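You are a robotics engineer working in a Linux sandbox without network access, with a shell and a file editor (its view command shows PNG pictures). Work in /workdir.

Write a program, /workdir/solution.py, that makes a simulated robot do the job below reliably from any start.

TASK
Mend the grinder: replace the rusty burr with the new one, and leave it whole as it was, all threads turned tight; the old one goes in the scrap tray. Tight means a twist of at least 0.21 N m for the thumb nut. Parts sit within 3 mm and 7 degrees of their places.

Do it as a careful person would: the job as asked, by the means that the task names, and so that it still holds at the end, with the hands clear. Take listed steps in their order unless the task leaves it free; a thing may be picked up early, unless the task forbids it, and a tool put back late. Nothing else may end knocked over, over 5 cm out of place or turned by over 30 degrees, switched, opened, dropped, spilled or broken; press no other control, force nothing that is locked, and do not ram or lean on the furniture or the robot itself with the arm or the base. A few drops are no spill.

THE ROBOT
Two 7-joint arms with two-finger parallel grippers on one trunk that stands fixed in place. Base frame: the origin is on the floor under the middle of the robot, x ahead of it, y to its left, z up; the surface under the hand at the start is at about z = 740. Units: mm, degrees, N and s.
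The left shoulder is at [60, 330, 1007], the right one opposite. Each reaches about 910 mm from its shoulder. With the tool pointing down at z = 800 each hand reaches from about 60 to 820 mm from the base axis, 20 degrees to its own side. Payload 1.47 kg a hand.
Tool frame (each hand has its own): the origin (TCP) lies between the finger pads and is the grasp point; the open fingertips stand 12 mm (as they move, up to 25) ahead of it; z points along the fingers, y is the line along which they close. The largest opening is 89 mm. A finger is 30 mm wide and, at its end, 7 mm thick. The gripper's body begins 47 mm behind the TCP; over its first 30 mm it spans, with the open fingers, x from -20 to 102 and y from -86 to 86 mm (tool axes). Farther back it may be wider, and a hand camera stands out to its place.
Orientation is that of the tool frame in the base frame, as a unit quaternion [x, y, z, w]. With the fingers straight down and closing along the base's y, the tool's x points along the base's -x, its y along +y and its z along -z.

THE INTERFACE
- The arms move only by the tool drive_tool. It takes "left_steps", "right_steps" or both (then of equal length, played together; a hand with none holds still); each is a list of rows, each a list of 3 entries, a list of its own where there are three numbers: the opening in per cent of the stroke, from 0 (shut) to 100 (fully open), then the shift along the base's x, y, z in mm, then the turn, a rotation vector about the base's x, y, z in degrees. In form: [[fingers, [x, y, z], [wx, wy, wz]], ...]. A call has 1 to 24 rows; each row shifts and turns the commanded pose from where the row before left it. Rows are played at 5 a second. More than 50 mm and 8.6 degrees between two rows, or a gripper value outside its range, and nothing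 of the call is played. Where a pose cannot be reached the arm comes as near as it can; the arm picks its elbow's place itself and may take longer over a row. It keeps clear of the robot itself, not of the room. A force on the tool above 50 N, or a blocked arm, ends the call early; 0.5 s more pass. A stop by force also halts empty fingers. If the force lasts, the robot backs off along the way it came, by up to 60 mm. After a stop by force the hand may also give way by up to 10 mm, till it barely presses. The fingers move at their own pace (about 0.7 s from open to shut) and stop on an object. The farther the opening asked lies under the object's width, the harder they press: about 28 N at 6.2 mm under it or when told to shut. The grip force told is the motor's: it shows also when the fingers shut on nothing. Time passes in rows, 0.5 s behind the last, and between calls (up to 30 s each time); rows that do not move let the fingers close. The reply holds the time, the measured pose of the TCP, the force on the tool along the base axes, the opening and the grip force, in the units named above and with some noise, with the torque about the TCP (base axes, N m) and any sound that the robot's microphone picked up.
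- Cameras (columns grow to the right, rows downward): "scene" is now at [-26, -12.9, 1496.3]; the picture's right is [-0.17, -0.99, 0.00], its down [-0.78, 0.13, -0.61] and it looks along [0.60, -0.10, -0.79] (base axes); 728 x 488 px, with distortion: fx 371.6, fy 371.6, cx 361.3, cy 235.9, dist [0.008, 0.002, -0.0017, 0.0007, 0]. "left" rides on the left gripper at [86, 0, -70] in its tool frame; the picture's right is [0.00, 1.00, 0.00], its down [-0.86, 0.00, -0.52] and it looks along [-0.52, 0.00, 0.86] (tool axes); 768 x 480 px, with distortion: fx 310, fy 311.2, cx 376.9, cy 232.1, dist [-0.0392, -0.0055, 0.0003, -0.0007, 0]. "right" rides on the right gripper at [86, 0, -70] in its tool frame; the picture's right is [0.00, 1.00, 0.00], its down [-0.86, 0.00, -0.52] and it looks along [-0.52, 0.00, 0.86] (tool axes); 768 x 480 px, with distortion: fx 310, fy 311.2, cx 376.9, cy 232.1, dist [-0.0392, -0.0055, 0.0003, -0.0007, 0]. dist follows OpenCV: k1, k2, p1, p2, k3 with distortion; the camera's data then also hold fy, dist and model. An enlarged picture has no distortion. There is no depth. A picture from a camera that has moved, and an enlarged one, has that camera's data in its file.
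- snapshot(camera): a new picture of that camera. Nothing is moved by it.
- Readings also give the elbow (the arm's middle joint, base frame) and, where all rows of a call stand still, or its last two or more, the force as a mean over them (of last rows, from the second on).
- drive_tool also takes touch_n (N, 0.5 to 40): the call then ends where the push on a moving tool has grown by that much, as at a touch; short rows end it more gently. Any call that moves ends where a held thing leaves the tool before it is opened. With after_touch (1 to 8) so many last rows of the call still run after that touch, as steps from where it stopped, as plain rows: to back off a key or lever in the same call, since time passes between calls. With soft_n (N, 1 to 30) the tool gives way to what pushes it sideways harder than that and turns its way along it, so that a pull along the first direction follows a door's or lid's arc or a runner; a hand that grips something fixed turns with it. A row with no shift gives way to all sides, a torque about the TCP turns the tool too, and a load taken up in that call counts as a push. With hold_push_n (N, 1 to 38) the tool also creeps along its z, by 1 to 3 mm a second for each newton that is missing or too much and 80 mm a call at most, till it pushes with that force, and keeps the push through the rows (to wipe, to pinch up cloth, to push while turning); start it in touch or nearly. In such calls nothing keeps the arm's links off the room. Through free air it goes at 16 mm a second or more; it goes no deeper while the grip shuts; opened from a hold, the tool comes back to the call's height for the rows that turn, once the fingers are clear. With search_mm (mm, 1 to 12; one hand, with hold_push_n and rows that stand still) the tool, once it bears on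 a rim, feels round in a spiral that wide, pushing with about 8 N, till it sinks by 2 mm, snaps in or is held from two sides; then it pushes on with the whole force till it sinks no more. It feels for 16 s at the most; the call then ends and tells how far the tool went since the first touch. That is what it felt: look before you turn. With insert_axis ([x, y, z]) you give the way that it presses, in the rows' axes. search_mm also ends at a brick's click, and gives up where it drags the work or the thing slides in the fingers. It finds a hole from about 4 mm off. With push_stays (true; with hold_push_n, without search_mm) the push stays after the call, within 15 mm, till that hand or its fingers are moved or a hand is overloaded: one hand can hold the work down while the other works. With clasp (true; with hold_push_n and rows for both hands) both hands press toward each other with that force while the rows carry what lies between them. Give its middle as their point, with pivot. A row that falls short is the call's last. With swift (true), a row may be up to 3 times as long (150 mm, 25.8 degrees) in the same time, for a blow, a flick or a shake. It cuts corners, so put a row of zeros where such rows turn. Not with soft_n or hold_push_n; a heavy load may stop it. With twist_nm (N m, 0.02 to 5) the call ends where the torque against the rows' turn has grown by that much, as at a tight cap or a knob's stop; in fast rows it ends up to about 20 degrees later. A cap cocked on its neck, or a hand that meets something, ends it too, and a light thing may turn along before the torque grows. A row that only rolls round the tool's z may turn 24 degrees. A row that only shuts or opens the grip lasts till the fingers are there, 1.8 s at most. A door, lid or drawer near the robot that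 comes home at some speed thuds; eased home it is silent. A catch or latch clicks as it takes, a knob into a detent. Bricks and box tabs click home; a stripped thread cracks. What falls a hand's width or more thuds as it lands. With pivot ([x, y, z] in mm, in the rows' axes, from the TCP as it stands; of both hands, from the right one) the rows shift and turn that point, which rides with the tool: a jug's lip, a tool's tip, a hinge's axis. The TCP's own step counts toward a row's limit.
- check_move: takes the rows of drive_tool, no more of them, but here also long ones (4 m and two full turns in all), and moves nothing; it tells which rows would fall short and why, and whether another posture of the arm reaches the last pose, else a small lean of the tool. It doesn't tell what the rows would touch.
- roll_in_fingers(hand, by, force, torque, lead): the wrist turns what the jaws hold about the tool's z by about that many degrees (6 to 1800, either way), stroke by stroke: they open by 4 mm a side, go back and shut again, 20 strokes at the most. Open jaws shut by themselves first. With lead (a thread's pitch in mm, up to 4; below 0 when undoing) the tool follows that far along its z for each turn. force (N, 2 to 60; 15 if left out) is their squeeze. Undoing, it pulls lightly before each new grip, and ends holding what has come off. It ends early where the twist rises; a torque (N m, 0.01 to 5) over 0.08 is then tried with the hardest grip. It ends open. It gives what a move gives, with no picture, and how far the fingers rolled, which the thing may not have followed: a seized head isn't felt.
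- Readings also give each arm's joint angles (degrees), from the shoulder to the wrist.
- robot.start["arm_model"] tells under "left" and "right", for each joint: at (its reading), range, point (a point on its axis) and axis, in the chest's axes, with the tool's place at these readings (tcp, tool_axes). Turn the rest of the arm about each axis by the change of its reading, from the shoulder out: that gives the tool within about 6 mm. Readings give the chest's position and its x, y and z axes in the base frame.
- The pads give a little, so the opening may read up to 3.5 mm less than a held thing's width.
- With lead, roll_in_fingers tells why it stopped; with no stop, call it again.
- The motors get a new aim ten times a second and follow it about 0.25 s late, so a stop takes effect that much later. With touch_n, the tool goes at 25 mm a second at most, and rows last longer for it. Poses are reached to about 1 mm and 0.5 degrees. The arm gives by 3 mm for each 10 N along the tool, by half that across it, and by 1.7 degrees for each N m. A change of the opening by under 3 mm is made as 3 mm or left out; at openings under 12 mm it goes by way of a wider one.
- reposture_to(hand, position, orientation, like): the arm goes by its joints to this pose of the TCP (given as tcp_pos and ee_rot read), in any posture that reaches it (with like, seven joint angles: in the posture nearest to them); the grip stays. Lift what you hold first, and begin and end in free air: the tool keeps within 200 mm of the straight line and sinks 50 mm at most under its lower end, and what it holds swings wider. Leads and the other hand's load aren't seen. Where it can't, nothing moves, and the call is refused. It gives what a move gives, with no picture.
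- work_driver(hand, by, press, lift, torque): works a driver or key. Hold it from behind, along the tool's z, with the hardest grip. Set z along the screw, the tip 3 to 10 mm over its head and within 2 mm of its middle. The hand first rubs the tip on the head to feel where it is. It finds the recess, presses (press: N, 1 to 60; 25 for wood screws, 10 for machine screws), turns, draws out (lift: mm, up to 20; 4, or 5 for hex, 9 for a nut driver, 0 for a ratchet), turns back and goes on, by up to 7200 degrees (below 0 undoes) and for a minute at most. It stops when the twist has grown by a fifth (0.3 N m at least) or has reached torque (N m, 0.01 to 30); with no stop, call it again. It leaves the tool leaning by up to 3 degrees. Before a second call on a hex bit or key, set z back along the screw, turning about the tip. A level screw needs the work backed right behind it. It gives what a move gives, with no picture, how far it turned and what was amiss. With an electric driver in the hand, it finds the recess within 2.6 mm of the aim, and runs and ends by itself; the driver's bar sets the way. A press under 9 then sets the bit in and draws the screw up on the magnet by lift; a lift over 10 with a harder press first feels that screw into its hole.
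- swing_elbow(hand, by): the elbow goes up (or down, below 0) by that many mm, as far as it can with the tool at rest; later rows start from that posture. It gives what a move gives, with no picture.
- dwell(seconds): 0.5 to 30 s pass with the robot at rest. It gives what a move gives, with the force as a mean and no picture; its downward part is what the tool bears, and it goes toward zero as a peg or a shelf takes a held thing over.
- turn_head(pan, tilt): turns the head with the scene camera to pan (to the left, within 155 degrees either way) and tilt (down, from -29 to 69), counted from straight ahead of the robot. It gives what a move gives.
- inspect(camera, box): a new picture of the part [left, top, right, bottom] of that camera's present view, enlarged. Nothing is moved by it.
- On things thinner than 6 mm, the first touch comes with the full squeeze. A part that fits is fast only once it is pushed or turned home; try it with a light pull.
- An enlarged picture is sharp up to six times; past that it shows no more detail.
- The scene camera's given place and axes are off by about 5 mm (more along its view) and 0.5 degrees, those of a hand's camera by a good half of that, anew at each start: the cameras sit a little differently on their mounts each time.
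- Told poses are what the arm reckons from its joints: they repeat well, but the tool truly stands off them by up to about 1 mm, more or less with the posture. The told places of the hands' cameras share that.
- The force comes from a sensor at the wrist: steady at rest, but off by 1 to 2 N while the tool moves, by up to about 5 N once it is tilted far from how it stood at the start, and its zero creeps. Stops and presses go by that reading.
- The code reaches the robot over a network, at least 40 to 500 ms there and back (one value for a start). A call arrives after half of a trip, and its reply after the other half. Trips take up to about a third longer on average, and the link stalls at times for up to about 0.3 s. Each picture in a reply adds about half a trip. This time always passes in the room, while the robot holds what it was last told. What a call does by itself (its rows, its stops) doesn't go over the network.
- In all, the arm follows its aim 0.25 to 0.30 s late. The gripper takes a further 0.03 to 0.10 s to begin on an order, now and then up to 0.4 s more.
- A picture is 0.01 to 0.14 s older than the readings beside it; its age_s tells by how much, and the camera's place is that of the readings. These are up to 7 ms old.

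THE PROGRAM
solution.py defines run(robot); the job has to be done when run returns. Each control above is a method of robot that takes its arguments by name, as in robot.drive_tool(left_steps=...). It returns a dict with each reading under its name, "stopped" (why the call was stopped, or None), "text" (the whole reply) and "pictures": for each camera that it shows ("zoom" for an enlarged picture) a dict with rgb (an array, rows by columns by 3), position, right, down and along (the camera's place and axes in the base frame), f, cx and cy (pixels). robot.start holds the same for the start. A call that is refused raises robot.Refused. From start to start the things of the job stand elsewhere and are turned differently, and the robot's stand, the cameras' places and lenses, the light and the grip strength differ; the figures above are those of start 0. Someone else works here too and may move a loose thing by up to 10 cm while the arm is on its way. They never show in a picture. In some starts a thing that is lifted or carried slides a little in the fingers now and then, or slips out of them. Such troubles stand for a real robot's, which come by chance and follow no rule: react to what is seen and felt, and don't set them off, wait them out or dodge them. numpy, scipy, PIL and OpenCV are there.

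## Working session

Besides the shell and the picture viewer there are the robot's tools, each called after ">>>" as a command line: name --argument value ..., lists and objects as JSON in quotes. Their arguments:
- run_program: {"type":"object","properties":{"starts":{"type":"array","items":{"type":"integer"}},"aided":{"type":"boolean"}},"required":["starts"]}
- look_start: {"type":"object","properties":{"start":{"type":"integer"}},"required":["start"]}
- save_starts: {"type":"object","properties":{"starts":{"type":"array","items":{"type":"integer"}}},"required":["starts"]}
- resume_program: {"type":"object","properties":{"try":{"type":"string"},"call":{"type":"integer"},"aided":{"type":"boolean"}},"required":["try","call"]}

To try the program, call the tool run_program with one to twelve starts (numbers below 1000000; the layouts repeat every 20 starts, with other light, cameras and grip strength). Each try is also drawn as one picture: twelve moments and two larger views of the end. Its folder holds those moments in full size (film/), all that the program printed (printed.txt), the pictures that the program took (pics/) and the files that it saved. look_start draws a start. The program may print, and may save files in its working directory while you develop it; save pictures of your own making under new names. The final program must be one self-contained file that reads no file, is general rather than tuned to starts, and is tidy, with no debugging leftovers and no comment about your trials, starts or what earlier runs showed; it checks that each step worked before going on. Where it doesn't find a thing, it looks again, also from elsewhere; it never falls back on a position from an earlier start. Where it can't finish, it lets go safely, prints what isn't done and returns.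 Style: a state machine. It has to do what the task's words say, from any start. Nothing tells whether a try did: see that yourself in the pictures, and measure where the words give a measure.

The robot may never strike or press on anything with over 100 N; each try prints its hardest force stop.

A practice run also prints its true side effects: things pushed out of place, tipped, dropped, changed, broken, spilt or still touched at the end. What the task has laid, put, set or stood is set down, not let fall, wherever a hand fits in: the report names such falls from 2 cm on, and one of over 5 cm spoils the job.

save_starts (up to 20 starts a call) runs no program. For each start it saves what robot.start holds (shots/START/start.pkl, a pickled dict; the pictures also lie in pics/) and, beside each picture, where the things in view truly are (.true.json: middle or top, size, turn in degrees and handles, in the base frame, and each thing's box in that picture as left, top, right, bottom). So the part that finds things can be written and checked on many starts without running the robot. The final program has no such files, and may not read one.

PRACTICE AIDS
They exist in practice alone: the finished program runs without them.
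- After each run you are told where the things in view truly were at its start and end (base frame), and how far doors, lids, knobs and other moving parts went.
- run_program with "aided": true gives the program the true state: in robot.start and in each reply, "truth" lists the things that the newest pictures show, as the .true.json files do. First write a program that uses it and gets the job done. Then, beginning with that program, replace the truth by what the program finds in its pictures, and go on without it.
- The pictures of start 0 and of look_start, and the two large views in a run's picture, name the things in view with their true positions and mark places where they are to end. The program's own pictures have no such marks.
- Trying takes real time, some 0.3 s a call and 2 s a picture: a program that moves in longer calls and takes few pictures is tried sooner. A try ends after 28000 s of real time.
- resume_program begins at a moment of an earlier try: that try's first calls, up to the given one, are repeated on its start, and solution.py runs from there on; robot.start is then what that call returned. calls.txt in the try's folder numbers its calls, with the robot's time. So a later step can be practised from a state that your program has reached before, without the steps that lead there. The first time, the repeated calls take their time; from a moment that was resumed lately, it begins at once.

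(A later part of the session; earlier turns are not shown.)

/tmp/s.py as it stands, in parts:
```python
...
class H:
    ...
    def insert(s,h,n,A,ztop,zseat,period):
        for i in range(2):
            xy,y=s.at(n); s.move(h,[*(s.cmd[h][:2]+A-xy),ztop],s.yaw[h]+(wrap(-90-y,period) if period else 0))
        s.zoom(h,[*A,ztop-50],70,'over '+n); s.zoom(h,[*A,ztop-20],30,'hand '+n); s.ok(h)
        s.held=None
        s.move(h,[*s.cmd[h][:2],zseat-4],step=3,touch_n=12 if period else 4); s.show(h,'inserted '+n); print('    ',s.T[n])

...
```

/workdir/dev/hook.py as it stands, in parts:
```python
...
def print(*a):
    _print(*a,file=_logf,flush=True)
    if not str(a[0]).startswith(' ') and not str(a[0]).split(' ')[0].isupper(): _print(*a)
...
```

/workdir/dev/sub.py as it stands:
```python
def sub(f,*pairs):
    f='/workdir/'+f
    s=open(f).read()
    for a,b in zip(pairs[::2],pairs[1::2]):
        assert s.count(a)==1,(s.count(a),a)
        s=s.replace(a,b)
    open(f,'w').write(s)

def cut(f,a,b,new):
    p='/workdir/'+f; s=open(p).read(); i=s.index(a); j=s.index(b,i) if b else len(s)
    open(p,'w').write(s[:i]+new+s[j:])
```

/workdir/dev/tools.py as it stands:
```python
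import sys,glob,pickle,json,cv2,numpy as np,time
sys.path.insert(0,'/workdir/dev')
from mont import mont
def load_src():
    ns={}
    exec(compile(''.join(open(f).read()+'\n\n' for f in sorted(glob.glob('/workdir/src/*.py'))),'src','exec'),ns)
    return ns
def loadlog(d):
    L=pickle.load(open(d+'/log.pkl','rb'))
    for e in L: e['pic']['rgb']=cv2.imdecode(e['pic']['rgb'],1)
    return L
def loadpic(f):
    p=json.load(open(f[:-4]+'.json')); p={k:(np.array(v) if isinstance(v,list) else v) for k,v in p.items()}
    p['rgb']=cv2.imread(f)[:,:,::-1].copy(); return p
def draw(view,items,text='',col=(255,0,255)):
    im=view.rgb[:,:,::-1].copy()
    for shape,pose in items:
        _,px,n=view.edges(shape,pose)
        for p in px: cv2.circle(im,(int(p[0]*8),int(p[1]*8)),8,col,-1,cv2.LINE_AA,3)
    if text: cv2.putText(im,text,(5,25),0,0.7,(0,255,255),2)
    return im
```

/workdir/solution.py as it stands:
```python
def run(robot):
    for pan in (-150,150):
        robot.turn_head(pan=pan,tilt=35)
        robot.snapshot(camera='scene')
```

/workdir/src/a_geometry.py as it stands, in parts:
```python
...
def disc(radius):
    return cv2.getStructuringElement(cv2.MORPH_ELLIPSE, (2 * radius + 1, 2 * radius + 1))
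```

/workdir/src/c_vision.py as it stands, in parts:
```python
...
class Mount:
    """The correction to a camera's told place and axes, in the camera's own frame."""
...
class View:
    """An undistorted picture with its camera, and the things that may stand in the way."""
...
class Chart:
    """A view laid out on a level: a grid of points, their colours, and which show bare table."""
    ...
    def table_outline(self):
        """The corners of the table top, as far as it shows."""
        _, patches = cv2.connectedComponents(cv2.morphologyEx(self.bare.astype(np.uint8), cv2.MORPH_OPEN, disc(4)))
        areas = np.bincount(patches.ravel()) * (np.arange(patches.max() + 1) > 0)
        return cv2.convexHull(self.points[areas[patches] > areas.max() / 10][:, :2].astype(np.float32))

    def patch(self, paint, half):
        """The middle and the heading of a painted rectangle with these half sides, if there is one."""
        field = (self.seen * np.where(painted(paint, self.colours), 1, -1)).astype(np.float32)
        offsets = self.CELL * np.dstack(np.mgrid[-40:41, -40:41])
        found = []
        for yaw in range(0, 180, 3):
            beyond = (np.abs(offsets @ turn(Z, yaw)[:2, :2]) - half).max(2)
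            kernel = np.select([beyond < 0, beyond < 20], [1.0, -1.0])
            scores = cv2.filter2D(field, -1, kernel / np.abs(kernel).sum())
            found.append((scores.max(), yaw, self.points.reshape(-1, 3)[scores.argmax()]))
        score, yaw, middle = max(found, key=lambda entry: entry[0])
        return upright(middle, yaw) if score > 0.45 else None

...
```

View /tmp/a.png

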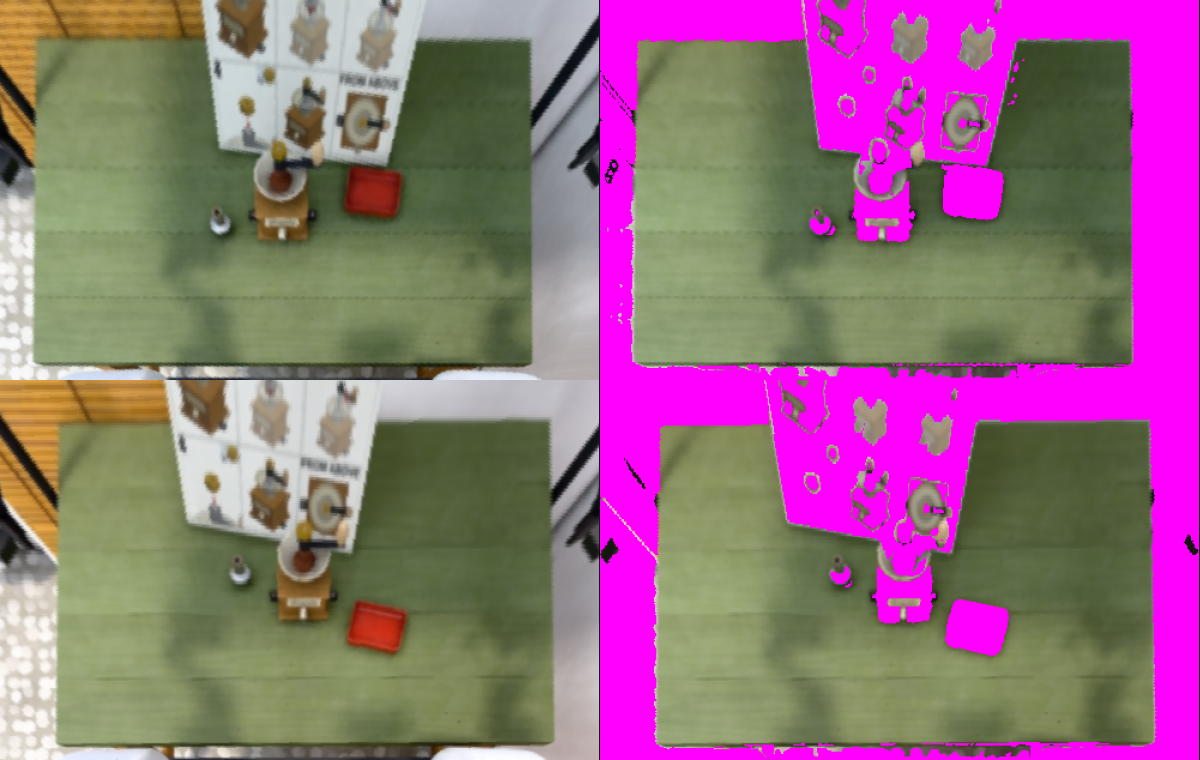

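```bash
cd /workdir && python - <<'E'
import sys; sys.path.insert(0,'dev')
from sub import *
cut('src/c_vision.py','        _, patches = cv2.connectedComponents','    def patch(','''        plain = cv2.morphologyEx(self.bare.astype(np.uint8), cv2.MORPH_OPEN, disc(16), borderValue=0) > 0
        return cv2.convexHull(self.points[plain][:, :2].astype(np.float32))

''')
E
cat > /tmp/t16.py <<'E'
import sys; sys.path.insert(0,'/workdir/dev')
from cases import *
for d in sorted(glob.glob('/workdir/runs/02[46]_start*')):
    f=sorted(glob.glob(d+'/pics/*_zoom.png'))[1]
    o=Chart(View(loadpic(f),Mount(1,1)),740).table_outline()[:,0]
    print(d[-11:],o.min(0),o.max(0),[round(200-cv2.pointPolygonTest(o,(200,y),True)) for y in (-400,-200,0,200,400)])
E
python /tmp/t16.py; export OMP_NUM_THREADS=1 OPENBLAS_NUM_THREADS=1; (timeout 500 python dev/cover.py 0 30 | tail -4 & timeout 500 python dev/cover.py 3 30 | tail -4; wait)
```

```text
024_start20 [ 189. -594.] [1029.  675.] [199, 195, 192, 189, 190]
024_start21 [ 195. -579.] [1038.  690.] [203, 201, 198, 196, 195]
024_start22 [ 192. -582.] [1017.  666.] [195, 194, 192, 193, 194]
024_start23 [ 192. -603.] [1041.  666.] [196, 194, 192, 192, 192]
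024_start24 [ 186. -603.] [1020.  666.] [191, 189, 187, 187, 188]
024_start25 [ 186. -585.] [1035.  684.] [204, 199, 195, 191, 189]
024_start26 [ 192. -591.] [1008.  654.] [197, 195, 192, 192, 192]
024_start27 [ 195. -585.] [1017.  657.] [200, 198, 196, 195, 195]
024_start35 [ 189. -579.] [1017.  672.] [196, 193, 190, 190, 191]
024_start37 [ 186. -585.] [1032.  678.] [190, 188, 186, 186, 192]
024_start38 [ 183. -528.] [1011.  720.] [197, 193, 190, 186, 185]
024_start39 [ 192. -687.] [1023.  564.] [198, 195, 192, 194, 197]
/026_start0 [ 189. -606.] [1032.  660.] [198, 194, 190, 189, 189]
/026_start1 [ 195. -573.] [1023.  678.] [197, 196, 195, 195, 195]
026_start10 [ 195. -699.] [1035.  567.] [195, 195, 195, 195, 199]
026_start11 [ 192. -681.] [1020.  570.] [194, 193, 193, 192, 192]
/026_start2 [ 186. -594.] [1008.  651.] [191, 189, 187, 186, 186]
/026_start3 [ 183. -591.] [1002.  651.] [185, 184, 184, 185, 187]
/026_start4 [ 189. -579.] [1020.  675.] [191, 190, 189, 189, 189]
/026_start5 [ 180. -591.] [999. 648.] [187, 184, 181, 181, 182]
/026_start6 [ 186. -585.] [1011.  672.] [186, 186, 186, 186, 186]
/026_start7 [ 174. -585.] [1002.  669.] [179, 177, 176, 174, 177]
/026_start8 [ 180. -639.] [999. 609.] [182, 181, 180, 180, 180]
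/026_start9 [ 174. -705.] [1017.  567.] [174, 174, 175, 177, 179]
rough [-70.  53.] 90 30 45
thumb nut 2 / 30 [([85, -16], 0, 2), ([97, 4], 90, 1)] 13s
new burr 1 / 30 [([97, 4], 62, 6)] 55s
```

```bash
cd /workdir && cat dev/build.sh && dev/build.sh && wc -l src/*.py solution.py && python -c "import solution" && ls runs | tail -30
```

```text
#!/bin/bash
# usage: build.sh [extra files appended]
cd /workdir
python - "$@" <<'PY'
import sys,glob
s='\n\n'.join(open(f).read().rstrip('\n')+'\n' for f in sorted(glob.glob('src/*.py')))
for f in sys.argv[1:]: s+=open(f).read()
open('solution.py','w').write(s)
compile(s,'solution.py','exec')
PY
    17 src/0_head.py
   229 src/a_geometry.py
   194 src/b_models.py
    73 src/b_zhand.py
   368 src/c_vision.py
   160 src/d_arm.py
   126 src/e_plan.py
    80 src/f_world.py
   618 src/g_job.py
  1881 solution.py
  3746 total
023_start14
023_start9
024_start20
024_start21
024_start22
024_start23
024_start24
024_start25
024_start26
024_start27
024_start35
024_start37
024_start38
024_start39
025_start22
026_start0
026_start1
026_start10
026_start11
026_start2
026_start3
026_start4
026_start5
026_start6
026_start7
026_start8
026_start9
027_start0
027_start2
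027_start7
```

```bash
cd /workdir && cat src/0_head.py src/a_geometry.py src/b_models.py src/b_zhand.py
```

```text
"""Mend the grinder: swap the rusty burr for the new one and put everything back, tight."""

from collections import namedtuple
from contextlib import suppress
from copy import copy
from functools import cache, cached_property
from itertools import islice, product

import cv2
import numpy as np
from scipy.spatial import ConvexHull
from scipy.spatial.transform import Rotation, Slerp

ROOM = np.array([[150.0, -750.0], [1100.0, 750.0]])  # the corners of the floor plan that is mapped
WORKPLACE = np.array([560.0, 0.0])  # the middle of what both hands can reach
TABLE = 740.0  # its height, until it has been felt
ROOM_CORNERS = np.array([[x, y, TABLE] for x, y in product(*ROOM.T)])
# ----------------------------------------------------------------------------- geometry

X, Y, Z = np.eye(3)


def unit(v):
    return v / np.maximum(np.linalg.norm(v, axis=-1, keepdims=True), 1e-9)


def wrap(angle, period=360.0):
    return (angle + period / 2) % period - period / 2


def turn(axis, degrees):
    return Rotation.from_rotvec(np.asarray(axis, float) * degrees, degrees=True).as_matrix()


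def rotvec(matrix):
    return Rotation.from_matrix(matrix).as_rotvec(degrees=True)


def heading(v):
    return np.degrees(np.arctan2(v[1], v[0]))


def bearing(degrees):
    return turn(Z, degrees)[:, 0]


def angle_between(a, b):
    return np.degrees(np.arccos(np.clip(unit(a) @ unit(b), -1, 1)))


def swing(a, b):
    """The shortest rotation that takes direction a to direction b."""
    return turn(unit(np.cross(a, b)), angle_between(a, b))


def at_height(p, z):
    return np.array([p[0], p[1], z], float)


def apart(a, b):
    """Distance in the plane of the table."""
    return float(np.hypot(a[0] - b[0], a[1] - b[1]))


class Pose:
    """A rigid placement: rotation R and origin t."""

    def __init__(self, t=(0, 0, 0), R=np.eye(3)):
        self.t, self.R = np.array(t, float), np.array(R, float)

    def __matmul__(self, other):
        return Pose(self.R @ other.t + self.t, self.R @ other.R)

    def __call__(self, points):
        return np.asarray(points, float) @ self.R.T + self.t

    def inverse(self):
        return Pose(-self.R.T @ self.t, self.R.T)

    def shifted(self, by):
        return Pose(self.t + by, self.R)

    def nudged(self, step, about):
        """Shifted by step[:3] and turned by step[3:] (radians) about a point."""
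        R = Rotation.from_rotvec(step[3:]).as_matrix()
        return Pose(R @ (self.t - about) + about + step[:3], R @ self.R)

    def distance(self, other):
        """In mm and in degrees."""
        return float(np.linalg.norm(self.t - other.t)), float(np.linalg.norm(rotvec(self.R @ other.R.T)))

    def near(self, other, mm, degrees):
        shift, angle = self.distance(other)
        return shift < mm and angle < degrees

    @property
    def axis(self):
        return self.R[:, 2]

    @property
    def tilt(self):
        return angle_between(self.axis, Z)

    @property
    def yaw(self):
        return heading(self.R[:, 0])


def upright(p, yaw=0.0):
    return Pose(p, turn(Z, yaw))


def at_level(pose, z):
    return Pose(at_height(pose.t, z), pose.R)


class Shape:
    """A rigid thing: the edges that show in pictures, its convex solids and its surface."""

    def __init__(self, spacing=1.5):
        self.spacing = spacing
        self.points, self.tangents = np.zeros((0, 3)), np.zeros((0, 3))
        self.surface = np.zeros((0, 3))
        self.cones, self.solids = [], []

    def line(self, a, b):
        a, b = np.array(a, float), np.array(b, float)
        n = max(1, round(np.linalg.norm(b - a) / self.spacing))
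        self.points = np.vstack([self.points, a + np.outer((np.arange(n) + 0.5) / n, b - a)])
        self.tangents = np.vstack([self.tangents, np.tile(unit(b - a), (n, 1))])

    def loop(self, corners):
        for a, b in zip(corners, np.roll(corners, -1, axis=0)):
            self.line(a, b)

    def circle(self, r, z, x=0.0):
        n = max(16, round(2 * np.pi * r / self.spacing))
        self.loop(polygon(r / np.cos(np.pi / n), z, n) + x * X)

    def solid(self, lower, upper, hollow=False):
        """The convex body between two like rings of corners."""
        planes = ConvexHull(np.vstack([lower, upper])).equations
        self.solids.append((np.unique(planes.round(4), axis=0), hollow))
        step = 2 * self.spacing
        patches = [(lower, upper)]
        if not hollow:
            patches += [(ring, np.tile(ring.mean(0), (len(ring), 1))) for ring in (lower, upper)]
        for a, b in patches:
            rungs = int(np.linalg.norm(b - a, axis=1).max() / step) + 2
            for ring in np.linspace(a, b, rungs):
                ahead = np.roll(ring, -1, axis=0)
                n = int(np.linalg.norm(ahead - ring, axis=1).max() / step) + 1
                self.surface = np.vstack([self.surface, *np.linspace(ring, ahead, n, endpoint=False)])

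    def lathe(self, profile, x=0.0, hollow=False, outline=True):
        """A body of revolution through the (radius, height) pairs of its profile."""
        for (r0, z0), (r1, z1) in zip(profile, profile[1:]):
            self.solid(polygon(r0, z0, 20) + x * X, polygon(r1, z1, 20) + x * X, hollow)
            if outline:
                self.cones.append((x * X + z0 * Z, r0, z1 - z0, r1))

    def box(self, low, high, outline=True):
        (x0, y0, z0), (x1, y1, z1) = low, high
        lower, upper = (np.array([[x0, y0, z], [x1, y0, z], [x1, y1, z], [x0, y1, z]], float) for z in (z0, z1))
        self.solid(lower, upper)
        if outline:
            self.loop(lower)
            self.loop(upper)

    def add(self, other, pose):
        """Takes in another shape that stands upright at a pose."""
        self.points = np.vstack([self.points, pose(other.points)])
        self.tangents = np.vstack([self.tangents, other.tangents @ pose.R.T])
        self.surface = np.vstack([self.surface, pose(other.surface)])
        self.cones += [(pose(foot), *rest) for foot, *rest in other.cones]
        for planes, hollow in other.solids:
            normals = planes[:, :3] @ pose.R.T
            self.solids.append((np.c_[normals, planes[:, 3] - normals @ pose.t], hollow))

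    @cached_property
    def middle(self):
        return (self.surface.min(0) + self.surface.max(0)) / 2

    @cached_property
    def radius(self):
        return float(np.linalg.norm(self.surface - self.middle, axis=1).max())

    @cached_property
    def sparse(self):
        """Some hundreds of the surface's points, evenly spread."""
        _, first = np.unique(np.round(self.surface / (self.radius / 8)), axis=0, return_index=True)
        return self.surface[first]

    def outline(self, eye):
        """Edge points and tangents that are not hidden by the shape itself, seen from eye."""
        points, tangents = [self.points], [self.tangents]
        for foot, r0, height, r1 in self.cones:
            e = eye - foot
            reach = (r0 + (r1 - r0) * e[2] / height) / max(np.hypot(e[0], e[1]), 1e-6)
            if abs(reach) < 1:
                n = max(1, round(np.hypot(r1 - r0, height) / self.spacing))
                for side in (-1, 1):
                    angle = np.arctan2(e[1], e[0]) + side * np.arccos(reach)
                    out = np.array([np.cos(angle), np.sin(angle), 0])
                    along = (r1 - r0) * out + height * Z
                    points.append(foot + r0 * out + np.outer((np.arange(n) + 0.5) / n, along))
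                    tangents.append(np.tile(unit(along), (n, 1)))
        points, tangents = np.vstack(points), np.vstack(tangents)
        seen = ~self.hides(points, eye)
        return points[seen], tangents[seen]

    def holds(self, points, margin):
        """Whether any of the points lies in the shape or within a margin of it."""
        return any(((points @ planes[:, :3].T + planes[:, 3]).max(1) < margin).any() for planes, _ in self.solids)

    def hides(self, points, eye):
        """Which points lie behind the shape, seen from eye (all in the shape's frame).

        Hollow solids are open at the top, so they don't hide what lies in them.
        """
        covered, walled, within = np.zeros((3, len(points)), bool)
        for planes, hollow in self.solids:
            room = -planes[:, 3] - points @ planes[:, :3].T - 0.12
            rate = (eye - points) @ planes[:, :3].T
            t = room / np.where(np.abs(rate) < 1e-9, 1e-9, rate)
            enter = np.maximum(np.where(rate < -1e-9, t, 0).max(1), 0)
            crossed = enter < np.where(rate >= -1e-9, t, 1).min(1)
            if hollow:
                walled |= crossed
                within |= room.min(1) > -1
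            else:
                covered |= crossed
        return covered | (walled & ~within)


def polygon(r, z, n, phase=0.0):
    angles = np.radians(phase) + np.arange(n) * 2 * np.pi / n
    return np.stack([r * np.cos(angles), r * np.sin(angles), np.full(n, float(z))], axis=1)


def square(side, z):
    return polygon(side / np.sqrt(2), z, 4, 45)


def disc(radius):
    return cv2.getStructuringElement(cv2.MORPH_ELLIPSE, (2 * radius + 1, 2 * radius + 1))
# ----------------------------------------------------------------------------- the things

# Sizes in mm. Each thing has its origin in the middle of its underside and z along its axis.
HOUSING_TOP, HOPPER_TOP, STUD_TOP = 77.5, 115.9, 171.0
HOPPER_RIM, BORE, PITCH = 55.9, 10.8, 1.25
TRAY_INSIDE, TRAY_FLOOR = np.array([62.0, 47.0]), 4.0


def hopper_shape():
    shape = Shape(1.5)
    for wall in (0, 4.2):
        profile = [(24 - wall, HOUSING_TOP), (30.8 - wall, 105.2), (HOPPER_RIM - wall, HOPPER_TOP)]
        shape.lathe(profile, hollow=True, outline=False)
        shape.circle(*profile[-1])
    return shape


def shaft_shape():
    shape = Shape(1.0)
    shape.box((-5, -5, 80), (5, 5, 153), outline=False)
    shape.lathe([(4, 153), (4, STUD_TOP)], outline=False)
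    return shape


def housing_shape():
    shape = Shape(2.0)
    for half, low, high, edge in ((61, 0, 8, 4), (55, 8, 70, None), (60, 70, HOUSING_TOP, 75.5)):
        shape.box((-half, -half, low), (half, half, high), outline=False)
        if edge:
            shape.loop(square(2 * half, edge))
    shape.box((-13, -85, 0), (13, 85, 10), outline=False)  # the clamps
    shape.box((-77, -10, 12), (-55, 10, 34), outline=False)  # the drawer's knob
    shape.add(HOPPER, Pose())
    shape.add(SHAFT, Pose())
    return shape


def burr_shape(rim, tooth):
    shape = Shape(1.0)
    shape.lathe([(12.7, 0), (rim - tooth - 0.1, 22), (12, 28)], outline=False)
    shape.lathe([(12, 28), (12, 56)])
    shape.cones.append((np.zeros(3), 13.6, 22, rim + 0.7 * tooth))
    for r, z in ((13.4, 0), (12, 28), (12, 56)):
        shape.circle(r, z)
    for z in (0, 56):
        shape.loop(square(BORE, z))
    teeth = rim + tooth * np.cos(np.radians(16 * (np.arange(96) * 3.75 - 4.45)))
    shape.loop(polygon(1, 0, 96) * teeth[:, None] + 22 * Z)
    shape.surface = np.vstack([shape.surface, polygon(rim + tooth, 22, 64)])
    return shape


def crank_shape():
    shape = Shape(1.0)
    shape.lathe([(13, 0), (13, 20)])
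    shape.box((10, -6, 0.3), (83, 6, 6))
    shape.lathe([(7, 6), (11, 16), (11.9, 34), (8, 42)], x=75.8)
    shape.circle(8, 42, x=75.8)
    for z in (0, 20):
        shape.circle(13, z)
        shape.loop(square(BORE, z))
    return shape


def nut_shape():
    shape = Shape(1.0)
    rings = [polygon(14.9, z, 12) for z in (4.8, 15)]
    shape.solid(*rings)
    shape.cones.append((4.8 * Z, 14.7, 10.2, 14.7))
    shape.lathe([(9.6, 0), (9.6, 4.8)])
    for ring in rings + [polygon(9.9, z, 12) for z in (0, 4.7)]:
        shape.loop(ring)
    for r, z in ((5.4, 0), (4.4, 15)):
        shape.circle(r, z)
    return shape


def tray_shape():
    shape = Shape(2.0)
    corners = np.array([[1, 1], [-1, 1], [-1, -1], [1, -1]])
    arcs = polygon(10, 0, 16, 11.25) + np.repeat(np.c_[corners * (TRAY_INSIDE - 7), [0] * 4], 4, axis=0)
    shape.solid(arcs, arcs + 22 * Z, hollow=True)
    shape.solid(arcs, arcs + TRAY_FLOOR * Z)
    return shape


def leaflet_shape():
    """A sheet that leans back along x on its stand."""
    shape = Shape(4.0)
    sheet = np.array([[0, -210, 0], [0, 210, 0], [135, 210, 265], [135, -210, 265]], float)
    shape.solid(sheet, sheet * [0, 1, 0] + [193, 0, 0] + sheet * [0, 0, 1])
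    shape.loop(sheet)
    return shape


HOPPER, SHAFT = hopper_shape(), shaft_shape()
HOUSING = housing_shape()


class Thing:
    """Something in the room: its shape, the ways it can lie and where it was last seen.

    It counts as seen where its outline scores over sure, and as worth a closer look over likely.
    """

    def __init__(self, name, shape, period, lying=(), paint=None, sure=0.35):
        self.name, self.shape, self.period, self.paint = name, shape, period, paint
        self.sure, self.likely = sure, 0.7 * sure
        self.rests = [np.eye(3), *lying]
        self.pose = None

    @property
    def middle(self):
        return self.pose(self.shape.middle)

    @property
    def bottom(self):
        return self.pose(self.shape.surface)[:, 2].min()

    def laid(self, R, point):
        """The pose turned by R that has its middle over a point and its lowest part level with it."""
        middle = R @ self.shape.middle
        return Pose(point - [middle[0], middle[1], (self.shape.surface @ R[2]).min()], R)

    def lyings(self, rest, point):
        """Its poses over a point in one of its ways to lie, at all headings."""
        period = self.period if abs(rest[2, 2]) > 0.99 else 360
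        count = int(np.ceil(np.radians(period) * self.shape.radius / 3.5))
        return [self.laid(turn(Z, yaw) @ rest, point) for yaw in np.arange(count) * period / count]

    def turned(self, angles):
        """Its pose, turned about its own axis by each of the angles."""
        return [self.pose @ Pose(R=turn(Z, angle)) for angle in angles]

    def tumbles(self, step=22):
        """Orientations of every kind, about step degrees apart."""
        rolls = np.arange(0, 360, step) if self.period == 360 else (0,)
        for tilt in np.linspace(0, 180, 180 // step + 1):
            count = max(1, round(360 * np.sin(np.radians(tilt)) / step))
            for yaw, roll in product(np.arange(count) * 360 / count, rolls):
                yield turn(Z, yaw) @ turn(Y, tilt) @ turn(Z, roll)


class Part(Thing):
    """A part of the grinder: where the fingers can take it and how high it sits on the shaft."""

    def __init__(self, name, shape, period, lying, paint, sure, sites, seat):
        super().__init__(name, shape, period, lying, paint, sure)
        self.grasps, self.balance, self.seat = list(grasps_at(sites)), sites[-1].middle, seat
        self.lost_at = None

    def lose(self, place):
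        self.pose, self.lost_at = None, place


Site = namedtuple("Site", "middle width closings")  # closings: frames whose y is the line of the pinch


def crosswise(step, first=0):
    return [turn(Z, angle) for angle in range(first, 360, step)]


def make_parts():
    """The thumb nut, the crank, the rusty burr and the new burr."""
    endwise = [turn(X, 90), turn(X, -90)]
    nut = [Site(10 * Z, 29, crosswise(30, 15)), Site(7.5 * Z, 15, endwise)]
    crank = [Site(13.5 * Z, 26, crosswise(30)), Site(27 * Z + 75.8 * X, 24, crosswise(30)), Site(10 * Z, 20, endwise)]
    burr = [Site(45 * Z, 24, crosswise(15)), Site(22 * Z, 50, crosswise(45)), Site(28 * Z, 56, endwise)]
    fallen = [turn(Y, tilt) for tilt in (62, 112, 180)]
    return (Part("thumb nut", nut_shape(), 30, [turn(Y, 90) @ turn(Z, 15), turn(Y, 180)], is_brass, 0.55, nut, 156),
            Part("crank", crank_shape(), 360, [turn(X, 90), turn(X, -90)], is_black, 0.42, crank, 136),
            Part("rusty burr", burr_shape(25.1, 0.35), 90, fallen, is_rust, 0.45, burr, 80),
            Part("new burr", burr_shape(24.3, 1.2), 90, fallen, is_grey, 0.55, burr, 80))


# Paints: tests on hue (degrees), saturation and brightness (0 to 1).
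def is_brass(hue, saturation, value):
    return (hue > 33) & (hue < 68) & (saturation > 0.5)


def is_black(hue, saturation, value):
    return value < 0.3


def is_rust(hue, saturation, value):
    return (hue > 9) & (hue < 33) & (saturation > 0.5)


def is_red(hue, saturation, value):
    return ((hue < 33) | (hue > 335)) & (saturation > 0.4)


def is_grey(hue, saturation, value):
    return (saturation < 0.35) & (value > 0.2)
# ----------------------------------------------------------------------------- the gripper

DOWN = turn(Y, 180)
FULL_GAP, SLACK = 88.8, 16.0  # the widest opening, and how much wider than a part the fingers open

WRIST_BACK, WRIST_ASIDE = 247.0, 76.0  # where the wrist joint lies from the TCP
ARM_LENGTH = 645.0  # from the shoulder to the wrist joint, at most
ELBOW_ROOM = 330.0  # with the wrist nearer to the shoulder than this, the elbow swings back behind the robot

# A square grasp comes along the part's axis; give is how much narrower the part may turn out.
Grasp = namedtuple("Grasp", "tool width cost square give", defaults=(False, 4))


def attitude(spin):
    """The tool pointing down; at spin 0 its camera is on the robot's side."""
    return turn(Z, spin) @ DOWN


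def fingertip(gap):
    """How far the fingertips stand ahead of the TCP."""
    return float(np.interp(gap, (0, 24, 40, 53, FULL_GAP), (25, 25.7, 24.4, 22.6, 12.6)))


@cache
def hand_shape(gap):
    """The gripper with its camera and wrist, in the tool's frame."""
    shape, tip = Shape(2.5), fingertip(gap)
    for half, thick, back, front in ((15, 7.5, tip - 18, tip), (15, 16, tip - 55, tip - 18), (12, 38, -55, tip - 50)):
        shape.box((-half, gap / 2, back), (half, gap / 2 + thick, front), outline=False)
        shape.box((-half, -gap / 2 - thick, back), (half, -gap / 2, front), outline=False)
    shape.box((-22, -70, -85), (22, 70, -47), outline=False)
    return shape


@cache
def hand_cloud(gap):
    """Points on the gripper, its camera and the wrist."""
    rest = Shape(6.0)
    for low, high in (((-46, -58, -190), (46, 58, -74)), ((-55, -55, -300), (55, 55, -190)),
                      ((68, -18, -90), (104, 18, -50)), ((30, -8, -135), (80, 8, -80))):
        rest.box(low, high, outline=False)
    return np.vstack([hand_shape(gap).surface, rest.surface])


HAND_CORNERS = hand_cloud(29)[ConvexHull(hand_cloud(29)).vertices]


def grasps_at(sites):
    """Tool poses, in a part's frame, whose fingers close across one of its sites.

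    The site lies at some depth from the pads' tips, and may lie aside of their middle line.
    """
    for rank, site in enumerate(sites):
        for closing, pitch in product(site.closings, range(-180, 180, 15)):
            R = closing @ turn(Y, pitch) @ DOWN
            askew = 0.3 * (pitch != 0) + 0.1 * (np.abs(closing[:, 1]).max() < 0.99)
            for aside, depth in product((0, -6, 6, -11.5, 11.5), (10, 6.5, 3, 0)):
                tool = Pose(site.middle - R @ [aside, 0, fingertip(site.width) - depth], R)
                cost = 2 * rank + (aside / 7) ** 2 + ((10 - depth) / 6) ** 2 + askew
                yield Grasp(tool, site.width, cost, square=pitch == aside == rank == 0)


def rough_grasps(part):
    """Grasps from any side round a part as it lies; it swings into line as the fingers shut."""
    middle, points = part.pose(part.balance), part.pose(part.shape.surface)
    for spin, pitch, roll in product(range(0, 360, 15), range(-60, 61, 15), (0, -12, 12)):
        R = attitude(spin) @ turn(Y, pitch) @ turn(X, roll)
        x, y, _ = ((points - middle) @ R).T
        low, high = y[np.abs(x) < 18].min(), y[np.abs(x) < 18].max()
        width = 2 * int((high - low) / 2) + 2
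        for depth in (8, 3) if width + SLACK < FULL_GAP else ():
            tool = Pose(middle + R @ [0, (low + high) / 2, depth - fingertip(width)], R)
            yield Grasp(part.pose.inverse() @ tool, width, (abs(roll) - depth) / 6 + width / 10, give=width - 13)
```

```bash
cd /workdir && cat src/c_vision.py
```

```text
# ----------------------------------------------------------------------------- vision

def colour_tensor(rgb, blur):
    """The structure tensor (xx, yy, xy) of a picture at a blur, and the level of its noise."""
    image = cv2.GaussianBlur(np.sqrt(rgb + 12), (0, 0), blur)
    gx, gy = (cv2.Sobel(image, cv2.CV_32F, *order, scale=blur / 8) for order in ((1, 0), (0, 1)))
    tensor = np.dstack([(gx * gx).sum(2), (gy * gy).sum(2), (gx * gy).sum(2)])
    floor = np.percentile(tensor[::4, ::4, 0] + tensor[::4, ::4, 1], 35)
    return tensor, 5 * float(floor) + 0.006


class Mount:
    """The correction to a camera's told place and axes, in the camera's own frame."""

    def __init__(self, shift_mm, turn_deg):
        self.correction = Pose()
        self.spread = np.r_[[shift_mm] * 3, [np.radians(turn_deg)] * 3]


class View:
    """An undistorted picture with its camera, and the things that may stand in the way."""

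    def __init__(self, picture, mount, screens=()):
        self.rgb = np.asarray(picture["rgb"])[:, :, :3]
        self.f, self.centre = picture["f"], np.array([picture["cx"], picture["cy"]])
        axes = Rotation.from_matrix(np.array([picture[k] for k in ("right", "down", "along")]).T)
        self.told = Pose(picture["position"], axes.as_matrix()).inverse()
        self.mount, self.screens = mount, list(screens)
        self._slopes, self._grains = {}, {}

    @property
    def to_camera(self):
        return self.mount.correction @ self.told

    @property
    def eye(self):
        return self.to_camera.inverse().t

    def project(self, points):
        p = self.to_camera(points)
        return self.centre + self.f * p[..., :2] / np.maximum(p[..., 2:], 1.0)

    def scale(self, point):
        """Pixels to the millimetre at a point."""
        return self.f / max(self.to_camera(point)[2], 1.0)

    def on_plane(self, pixels, z):
        """Where the rays through pixels meet the level z."""
        flat = (np.asarray(pixels, float) - self.centre) / self.f
        rays = np.concatenate([flat, np.ones_like(flat[..., :1])], axis=-1) @ self.to_camera.R
        return self.eye + rays * (z - self.eye[2]) / np.minimum(rays[..., 2:], -1e-6)

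    def inside(self, pixels, margin=3):
        size = np.array(self.rgb.shape[1::-1])
        return np.all((pixels > margin) & (pixels < size - 1 - margin), axis=-1)

    def hidden(self, points):
        """Which points lie behind one of the screens."""
        eye, hidden = self.eye, np.zeros(len(points), bool)
        for shape, pose in self.screens:
            back = pose.inverse()
            local, viewpoint = back(points), back(eye)
            aside = np.linalg.norm(np.cross(unit(local - viewpoint), shape.middle - viewpoint), axis=1)
            suspect = ~hidden & (aside < shape.radius)
            if suspect.any():
                hidden[suspect] = shape.hides(local[suspect], viewpoint)
        return hidden

    def colours(self, points):
        """Red, green and blue (0 to 1) where a list of points shows."""
        u, v = np.round(self.project(points)).astype(int).T
        return self.smooth[v.clip(0, len(self.rgb) - 1), u.clip(0, self.rgb.shape[1] - 1)]

    @cached_property
    def smooth(self):
        return cv2.GaussianBlur(self.rgb.astype(np.float32) / 255, (0, 0), 1.2)

    def slopes(self, blur):
        blur = 2 ** (round(2 * np.log2(max(blur, 1.0))) / 2)
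        if blur not in self._slopes:
            self._slopes[blur] = colour_tensor(self.rgb.astype(np.float32), blur)
        return self._slopes[blur]

    def grain(self, shrink):
        """Edge directions (as doubled angles, longer where clearer) of the shrunk picture."""
        if shrink not in self._grains:
            small = cv2.resize(self.rgb.astype(np.float32), None, fx=shrink, fy=shrink,
                               interpolation=cv2.INTER_AREA if shrink < 1 else cv2.INTER_LINEAR)
            tensor, noise = colour_tensor(small, 1.0)
            xx, yy, xy = np.moveaxis(tensor, 2, 0)
            self._grains[shrink] = np.dstack([xx - yy, 2 * xy]) / (xx + yy + 2 * noise)[..., None]
        return self._grains[shrink]

    def silhouette(self, shape, pose):
        """The shape's edge points, thinned where they pile up in the picture: places, pixels and normals."""
        points, tangents = shape.outline(pose.inverse()(self.eye))
        points, tangents = pose(points), tangents @ pose.R.T
        pixels, scale = self.project(points), self.scale(pose(shape.middle))
        along = self.project(points + 0.1 * tangents) - pixels
        kept = np.flatnonzero(np.linalg.norm(along, axis=1) > 0.02 * scale)
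        cells = np.round(pixels[kept] / (shape.spacing * scale)) @ [1, 1e5]
        kept = kept[np.sort(np.unique(cells, return_index=True)[1])]
        return points[kept], pixels[kept], unit(along[kept])[:, ::-1] * [1, -1]

    def edges(self, shape, pose):
        """The part of the silhouette that is in view."""
        points, pixels, normals = self.silhouette(shape, pose)
        seen = self.inside(pixels)
        seen[seen] = ~self.hidden(points[seen])
        return points[seen], pixels[seen], normals[seen]

    def template(self, shape, pose, shrink):
        """Cells of the shrunk picture, and the grain that the shape would give them."""
        _, pixels, normals = self.edges(shape, pose)
        every = len(pixels) // 160 + 1
        nx, ny = normals[::every].T
        return np.round((pixels[::every] + 0.5) * shrink - 0.5), every * np.c_[nx * nx - ny * ny, 2 * nx * ny]

    def probe(self, pixels, normals, reach, blur):
        """Along each normal, the offset of the likeliest edge within reach, and its clarity."""
        tensor, noise = self.slopes(blur)
        step = max(0.5, blur / 2)
        offsets = np.arange(-np.ceil(reach / step) - 1, np.ceil(reach / step) + 2) * step
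        grid = (pixels[:, None] + offsets[:, None] * normals[:, None]).astype(np.float32)
        t = cv2.remap(tensor, grid, None, cv2.INTER_LINEAR)
        nx, ny = normals[:, :1], normals[:, 1:]
        across = np.maximum(t[..., 0] * nx * nx + t[..., 1] * ny * ny + 2 * t[..., 2] * nx * ny, 0)
        clarity = across / (across + 8 * np.maximum(t[..., 0] + t[..., 1] - across, 0) + noise)
        slope = np.sqrt(across)
        before, here, after = slope[:, :-2], slope[:, 1:-1], slope[:, 2:]
        merit = (here >= before) * (here > after) * clarity[:, 1:-1] * np.exp(-(offsets[1:-1] / reach) ** 2)
        best = merit.argmax(1)
        a, b, c = (s[np.arange(len(best)), best] for s in (before, here, after))
        fine = np.clip((a - c) / np.minimum(2 * (a - 2 * b + c), -1e-9), -0.5, 0.5)
        found = merit.max(1) > 0
        return offsets[1:-1][best] + fine * step, found * clarity[np.arange(len(best)), best + 1]


class Stain(View):
    """A view reduced to where a paint shows: a shape suits it by covering that paint and nothing else."""

    def __init__(self, view, paint):
        vars(self).update(vars(view))
        self.marks = np.where(painted(paint, view.smooth), 1, -1).astype(np.float32)

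    def grain(self, shrink):
        return cv2.resize(self.marks, None, fx=shrink, fy=shrink, interpolation=cv2.INTER_AREA)[..., None]

    def template(self, shape, pose, shrink):
        points = pose(shape.surface)
        points = points[self.inside(self.project(points)) & ~self.hidden(points)]
        cells = np.unique(np.round((self.project(points) + 0.5) * shrink - 0.5), axis=0)
        return cells, np.ones((len(cells), 1))


def spread_of(shift, rise, tilt, yaw):
    """How far a pose may be off: sideways and up in mm, in tilt and yaw in degrees."""
    return np.r_[shift, shift, rise, np.radians([tilt, tilt, yaw])]


def fit(shape, pose, views, spread, reaches=(3, 2, 1.2, 0.8, 0.5, 0.4), mount=None):
    """Slides a shape's outline onto the edges in the views; gives the pose and how well it fits.

    With mount, that camera's correction is estimated along with the pose.
    """
    spreads = np.r_[spread, mount.spread if mount else np.full(6, 1e-6)]
    moved = np.zeros(12)
    for reach in reaches:
        middle = pose(shape.middle)
        rows, errors, weights = [], [], []
        for view in views:
            points, pixels, normals = view.edges(shape, pose)
            if len(points) < 8:
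                continue
            scale = view.scale(middle)
            offset, clarity = view.probe(pixels, normals, max(reach * scale, 1.5), 0.25 * reach * scale)
            p = view.to_camera(points)
            pull = np.c_[normals, -(normals * p[:, :2]).sum(1) / p[:, 2]] * view.f / p[:, 2:] / scale
            room = pull @ view.to_camera.R
            rows.append(np.c_[room, np.cross(points - middle, room), pull, np.cross(p, pull)])
            errors.append(offset / scale)
            weights.append(clarity * shape.spacing / 6 * (min(scale, 3.0) / 3) ** 2)
        if not rows:
            return pose, 0.0
        rows, errors, weights = np.vstack(rows), np.concatenate(errors), np.concatenate(weights)
        step = np.zeros(12)
        for _ in range(4):
            w = weights / (1 + ((errors - rows @ step) / (0.4 * reach)) ** 2) ** 2 / (0.5 * reach + 0.1) ** 2
            normal = (rows.T * w) @ rows + np.diag(spreads ** -2)
            step = np.linalg.solve(normal, (rows.T * w) @ errors - moved / spreads ** 2)
        moved += step
        pose = pose.nudged(step[:6], middle)
        if mount:
            mount.correction = mount.correction.nudged(step[6:], np.zeros(3))
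    return pose, agreement(shape, pose, views)


def agreement(shape, pose, views):
    """The share of the shape's outline that lies on edges in the views; less where little of it shows."""
    total, shown, whole = 0.0, 0, 1
    for view in views:
        _, pixels, normals = view.edges(shape, pose)
        if len(pixels):
            scale = view.scale(pose(shape.middle))
            slack = max(0.45 * shape.spacing * scale, 1.0)
            offset, clarity = view.probe(pixels, normals, 2 * slack, 0.2 * scale)
            total += np.sum(clarity * np.exp(-0.5 * (offset / slack) ** 2))
        shown, whole = shown + len(pixels), max(whole, len(view.silhouette(shape, pose)[0]))
    return total / max(shown, 0.6 * whole)


def scan(shape, poses, views, shifts, cell):
    """Tries each pose at each of the shifts, in all views together; gives (pose, score), the best first."""
    middle = np.mean([pose(shape.middle) for pose in poses], axis=0)
    sums, counts = np.zeros((len(poses), len(shifts))), np.zeros(len(poses))
    for view in views:
        shrink = 2 ** min(round(-3 * np.log2(view.scale(middle) * cell)) / 3, 1)
        moves = np.round((view.project(middle + shifts) - view.project(middle)) * shrink).astype(int).clip(-99, 99)
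        r = np.abs(moves).max()
        field = np.pad(view.grain(shrink), ((r + 1, r + 2), (r + 1, r + 2), (0, 0)))
        windows = np.lib.stride_tricks.sliding_window_view(field, (2 * r + 1, 2 * r + 1), axis=(0, 1))
        for k, pose in enumerate(poses):
            cells, wanted = view.template(shape, pose, shrink)
            u, v = cells.astype(int).T + 1
            sums[k] += np.tensordot(wanted.astype(np.float32), windows[v, u], 2)[r + moves[:, 1], r + moves[:, 0]]
            counts[k] += np.linalg.norm(wanted, axis=1).sum()
    scores = sums.max(1) / np.sqrt(counts + 1)
    return [(poses[k].shifted(shifts[sums[k].argmax()]), scores[k])
            for k in np.argsort(-scores) if counts[k] > len(shape.points) / 12]


def painted(paint, colours):
    """Which of the colours are of a paint."""
    return paint(*cv2.cvtColor(colours.reshape(1, -1, 3), cv2.COLOR_RGB2HSV)[0].T).reshape(colours.shape[:-1])


def colour_match(thing, pose, views):
    """1 where the thing would show in its own colour at this pose, falling to 0 where not."""
    if thing.paint is None:
        return 1.0
    points = pose(thing.shape.sparse)
    colours = np.vstack([view.colours(points)[view.inside(view.project(points)) & ~view.hidden(points)] for view in views])
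    return min(1.0, painted(thing.paint, colours).mean() / 0.3) if len(colours) else 0.0


def shortlist(thing, guesses, views, radius, rise, cell, keep):
    """The few poses, within a radius and a rise of the guesses, that suit the views best.

    The guesses come in groups, each for one place; cell is the grain of the search in mm.
    """
    level, up = (step * np.arange(-np.ceil(way / step), np.ceil(way / step) + 1)
                 for way, step in ((radius, 0.7 * cell), (rise, cell)))
    shifts = np.stack(np.meshgrid(level, level, up), axis=-1).reshape(-1, 3)
    found = [(pose, score * colour_match(thing, pose, views))
             for group in guesses for pose, score in scan(thing.shape, group, views, shifts, cell)[:keep]]
    return [pose for pose, _ in sorted(found, key=lambda sighting: -sighting[1])[:keep]]


def match(thing, guesses, views, radius, cell, spread, keep=3):
    """The pose near one of the guesses that fits the views best, and its score from 0 to 1."""
    best = (None, 0.0)
    for pose in shortlist(thing, guesses, views, radius, 0, cell, keep):
        pose, score = fit(thing.shape, pose, views, spread, np.geomspace(2.5 * cell, 0.4 * thing.shape.spacing, 7))
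        best = best_of([best, (pose, score * colour_match(thing, pose, views))])
    return best


def match_tumbled(thing, places, views):
    """Like match, for a thing that lies near one of the places and may be turned any way."""
    size, middle = max(thing.shape.radius / 30, 1), Pose(thing.shape.middle)
    guesses = [[thing.laid(R, place) for R in thing.tumbles()] for place in places]
    poses = shortlist(thing, guesses, views, 15 * size, 10 * size, 2 * size, 10)
    if thing.paint is is_brass:  # its inner edges are too faint to go by
        poses += shortlist(thing, guesses, [Stain(view, thing.paint) for view in views], 15, 10, 1.4, 6)
    for step, cell in ((10, 1.3 * size), (5, 0.9 * size)):
        nudges = [middle @ Pose(R=turn(w, step)) @ middle.inverse() for w in product((0, -1, 1), repeat=3)]
        groups = [[pose @ nudge for nudge in nudges] for pose in poses]
        poses = [pose for group in groups for pose in shortlist(thing, [group], views, 3 * cell, 3 * cell, cell, 1)]
    return match(thing, [[pose] for pose in poses], views, 0, 0.8 * size, spread_of(3, 3, 6, 6), len(poses))


def best_of(sightings):
    """The (pose, score) with the highest score."""
    return max(sightings, key=lambda sighting: sighting[1])


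def evidence(thing, pose, score, view):
    """How much of the view's edges a pose explains, beyond what any outline meets by chance."""
    return len(view.edges(thing.shape, pose)[0]) * max(score - 0.3, 0) if pose else 0


def calibrate_mount(views, grinder):
    """Finds the hopper in views from round it; what differs between them is the camera's error.

    Corrects the mount, and gives the grinder's place and how well all agrees.
    """
    mount, rows, places = views[0].mount, [], []
    mount.correction = Pose()
    for view in views:
        guesses = [grinder.shifted(height * Z) for height in range(-14, 15, 2)]
        pose, _ = match(Thing("hopper", HOPPER, 360), [guesses], [view], 40, 0.8, spread_of(3, 3, 0.1, 0.1), len(guesses))
        if not pose:
            return grinder, 0.0
        rows.append(np.c_[X, Y, view.told.R.T])
        places.append(pose.t - grinder.t)
    x, y, *error = np.linalg.lstsq(np.vstack(rows), np.concatenate(places))[0]
    mount.correction = Pose(error)
    return fit(HOPPER, grinder.shifted([x, y, 0]), views, spread_of(3, 0.1, 0.01, 0.01), (1.5, 1, 0.7, 0.5), mount)


def hopper_offset(view, grinder):
    """How far from the grinder's supposed place the view shows it."""
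    view = copy(view)
    view.screens = [screen for screen in view.screens if screen[0] is not HOUSING]
    pose, score = match(Thing("hopper", HOPPER, 360), [[grinder]], [view], 5, 0.6, spread_of(2, 0.01, 0.01, 0.01))
    return at_height(pose.t - grinder.t, 0) if score > 0.4 and apart(pose.t, grinder.t) < 6 else np.zeros(3)


class Chart:
    """A view laid out on a level: a grid of points, their colours, and which show bare table."""

    CELL = 3.0

    def __init__(self, view, level):
        x, y = np.meshgrid(*(np.arange(low, high, self.CELL) for low, high in ROOM.T), indexing="ij")
        points = np.dstack([x, y, np.full_like(x, level)])
        self.view, self.points = view, points
        seen = view.inside(view.project(points)) & (view.to_camera(points)[..., 2] > 50)
        seen[seen] = ~view.hidden(points[seen])
        self.seen = cv2.erode(seen.astype(np.uint8), disc(2)) > 0
        self.colours = view.colours(points.reshape(-1, 3)).reshape(points.shape)
        tint = self.colours / (self.colours.sum(2, keepdims=True) + 0.01)
        central = self.seen & (np.linalg.norm(points[..., :2] - WORKPLACE, axis=2) < 350)
        usual = np.median(tint[central], axis=0) if central.any() else np.ones(3)
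        self.bare = self.seen & (np.linalg.norm(tint - usual, axis=2) < 0.07)

    def table_outline(self):
        """The corners of the table top, as far as it shows."""
        plain = cv2.morphologyEx(self.bare.astype(np.uint8), cv2.MORPH_OPEN, disc(16), borderValue=0) > 0
        return cv2.convexHull(self.points[plain][:, :2].astype(np.float32))

    def patch(self, paint, half):
        """The middle and the heading of a painted rectangle with these half sides, if there is one."""
        field = (self.seen * np.where(painted(paint, self.colours), 1, -1)).astype(np.float32)
        offsets = self.CELL * np.dstack(np.mgrid[-40:41, -40:41])
        found = []
        for yaw in range(0, 180, 3):
            beyond = (np.abs(offsets @ turn(Z, yaw)[:2, :2]) - half).max(2)
            kernel = np.select([beyond < 0, beyond < 20], [1.0, -1.0])
            scores = cv2.filter2D(field, -1, kernel / np.abs(kernel).sum())
            found.append((scores.max(), yaw, self.points.reshape(-1, 3)[scores.argmax()]))
        score, yaw, middle = max(found, key=lambda entry: entry[0])
        return upright(middle, yaw) if score > 0.45 else None

    def strays(self, paint, outline, least):
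        """Places on the table where something of a paint lies, those on open table first."""
        top = np.zeros(self.seen.shape, np.uint8)
        cv2.fillConvexPoly(top, ((outline[:, 0] - ROOM[0]) / self.CELL)[:, ::-1].astype(np.int32), 1)
        odd = self.seen & ~self.bare & (cv2.erode(top, disc(5)) > 0) & painted(paint, self.colours)
        density = cv2.GaussianBlur(odd.astype(np.float32), (0, 0), 3)
        density *= 0.3 + cv2.GaussianBlur((self.bare | odd).astype(np.float32), (0, 0), 12) ** 2
        for _ in range(3):
            row, column = np.unravel_index(density.argmax(), density.shape)
            if density[row, column] < least:
                return
            point = self.points[row, column]
            yield self.view.on_plane(self.view.project(point), point[2] + 12)
            cv2.circle(density, (int(column), int(row)), 15, 0.0, -1)
```

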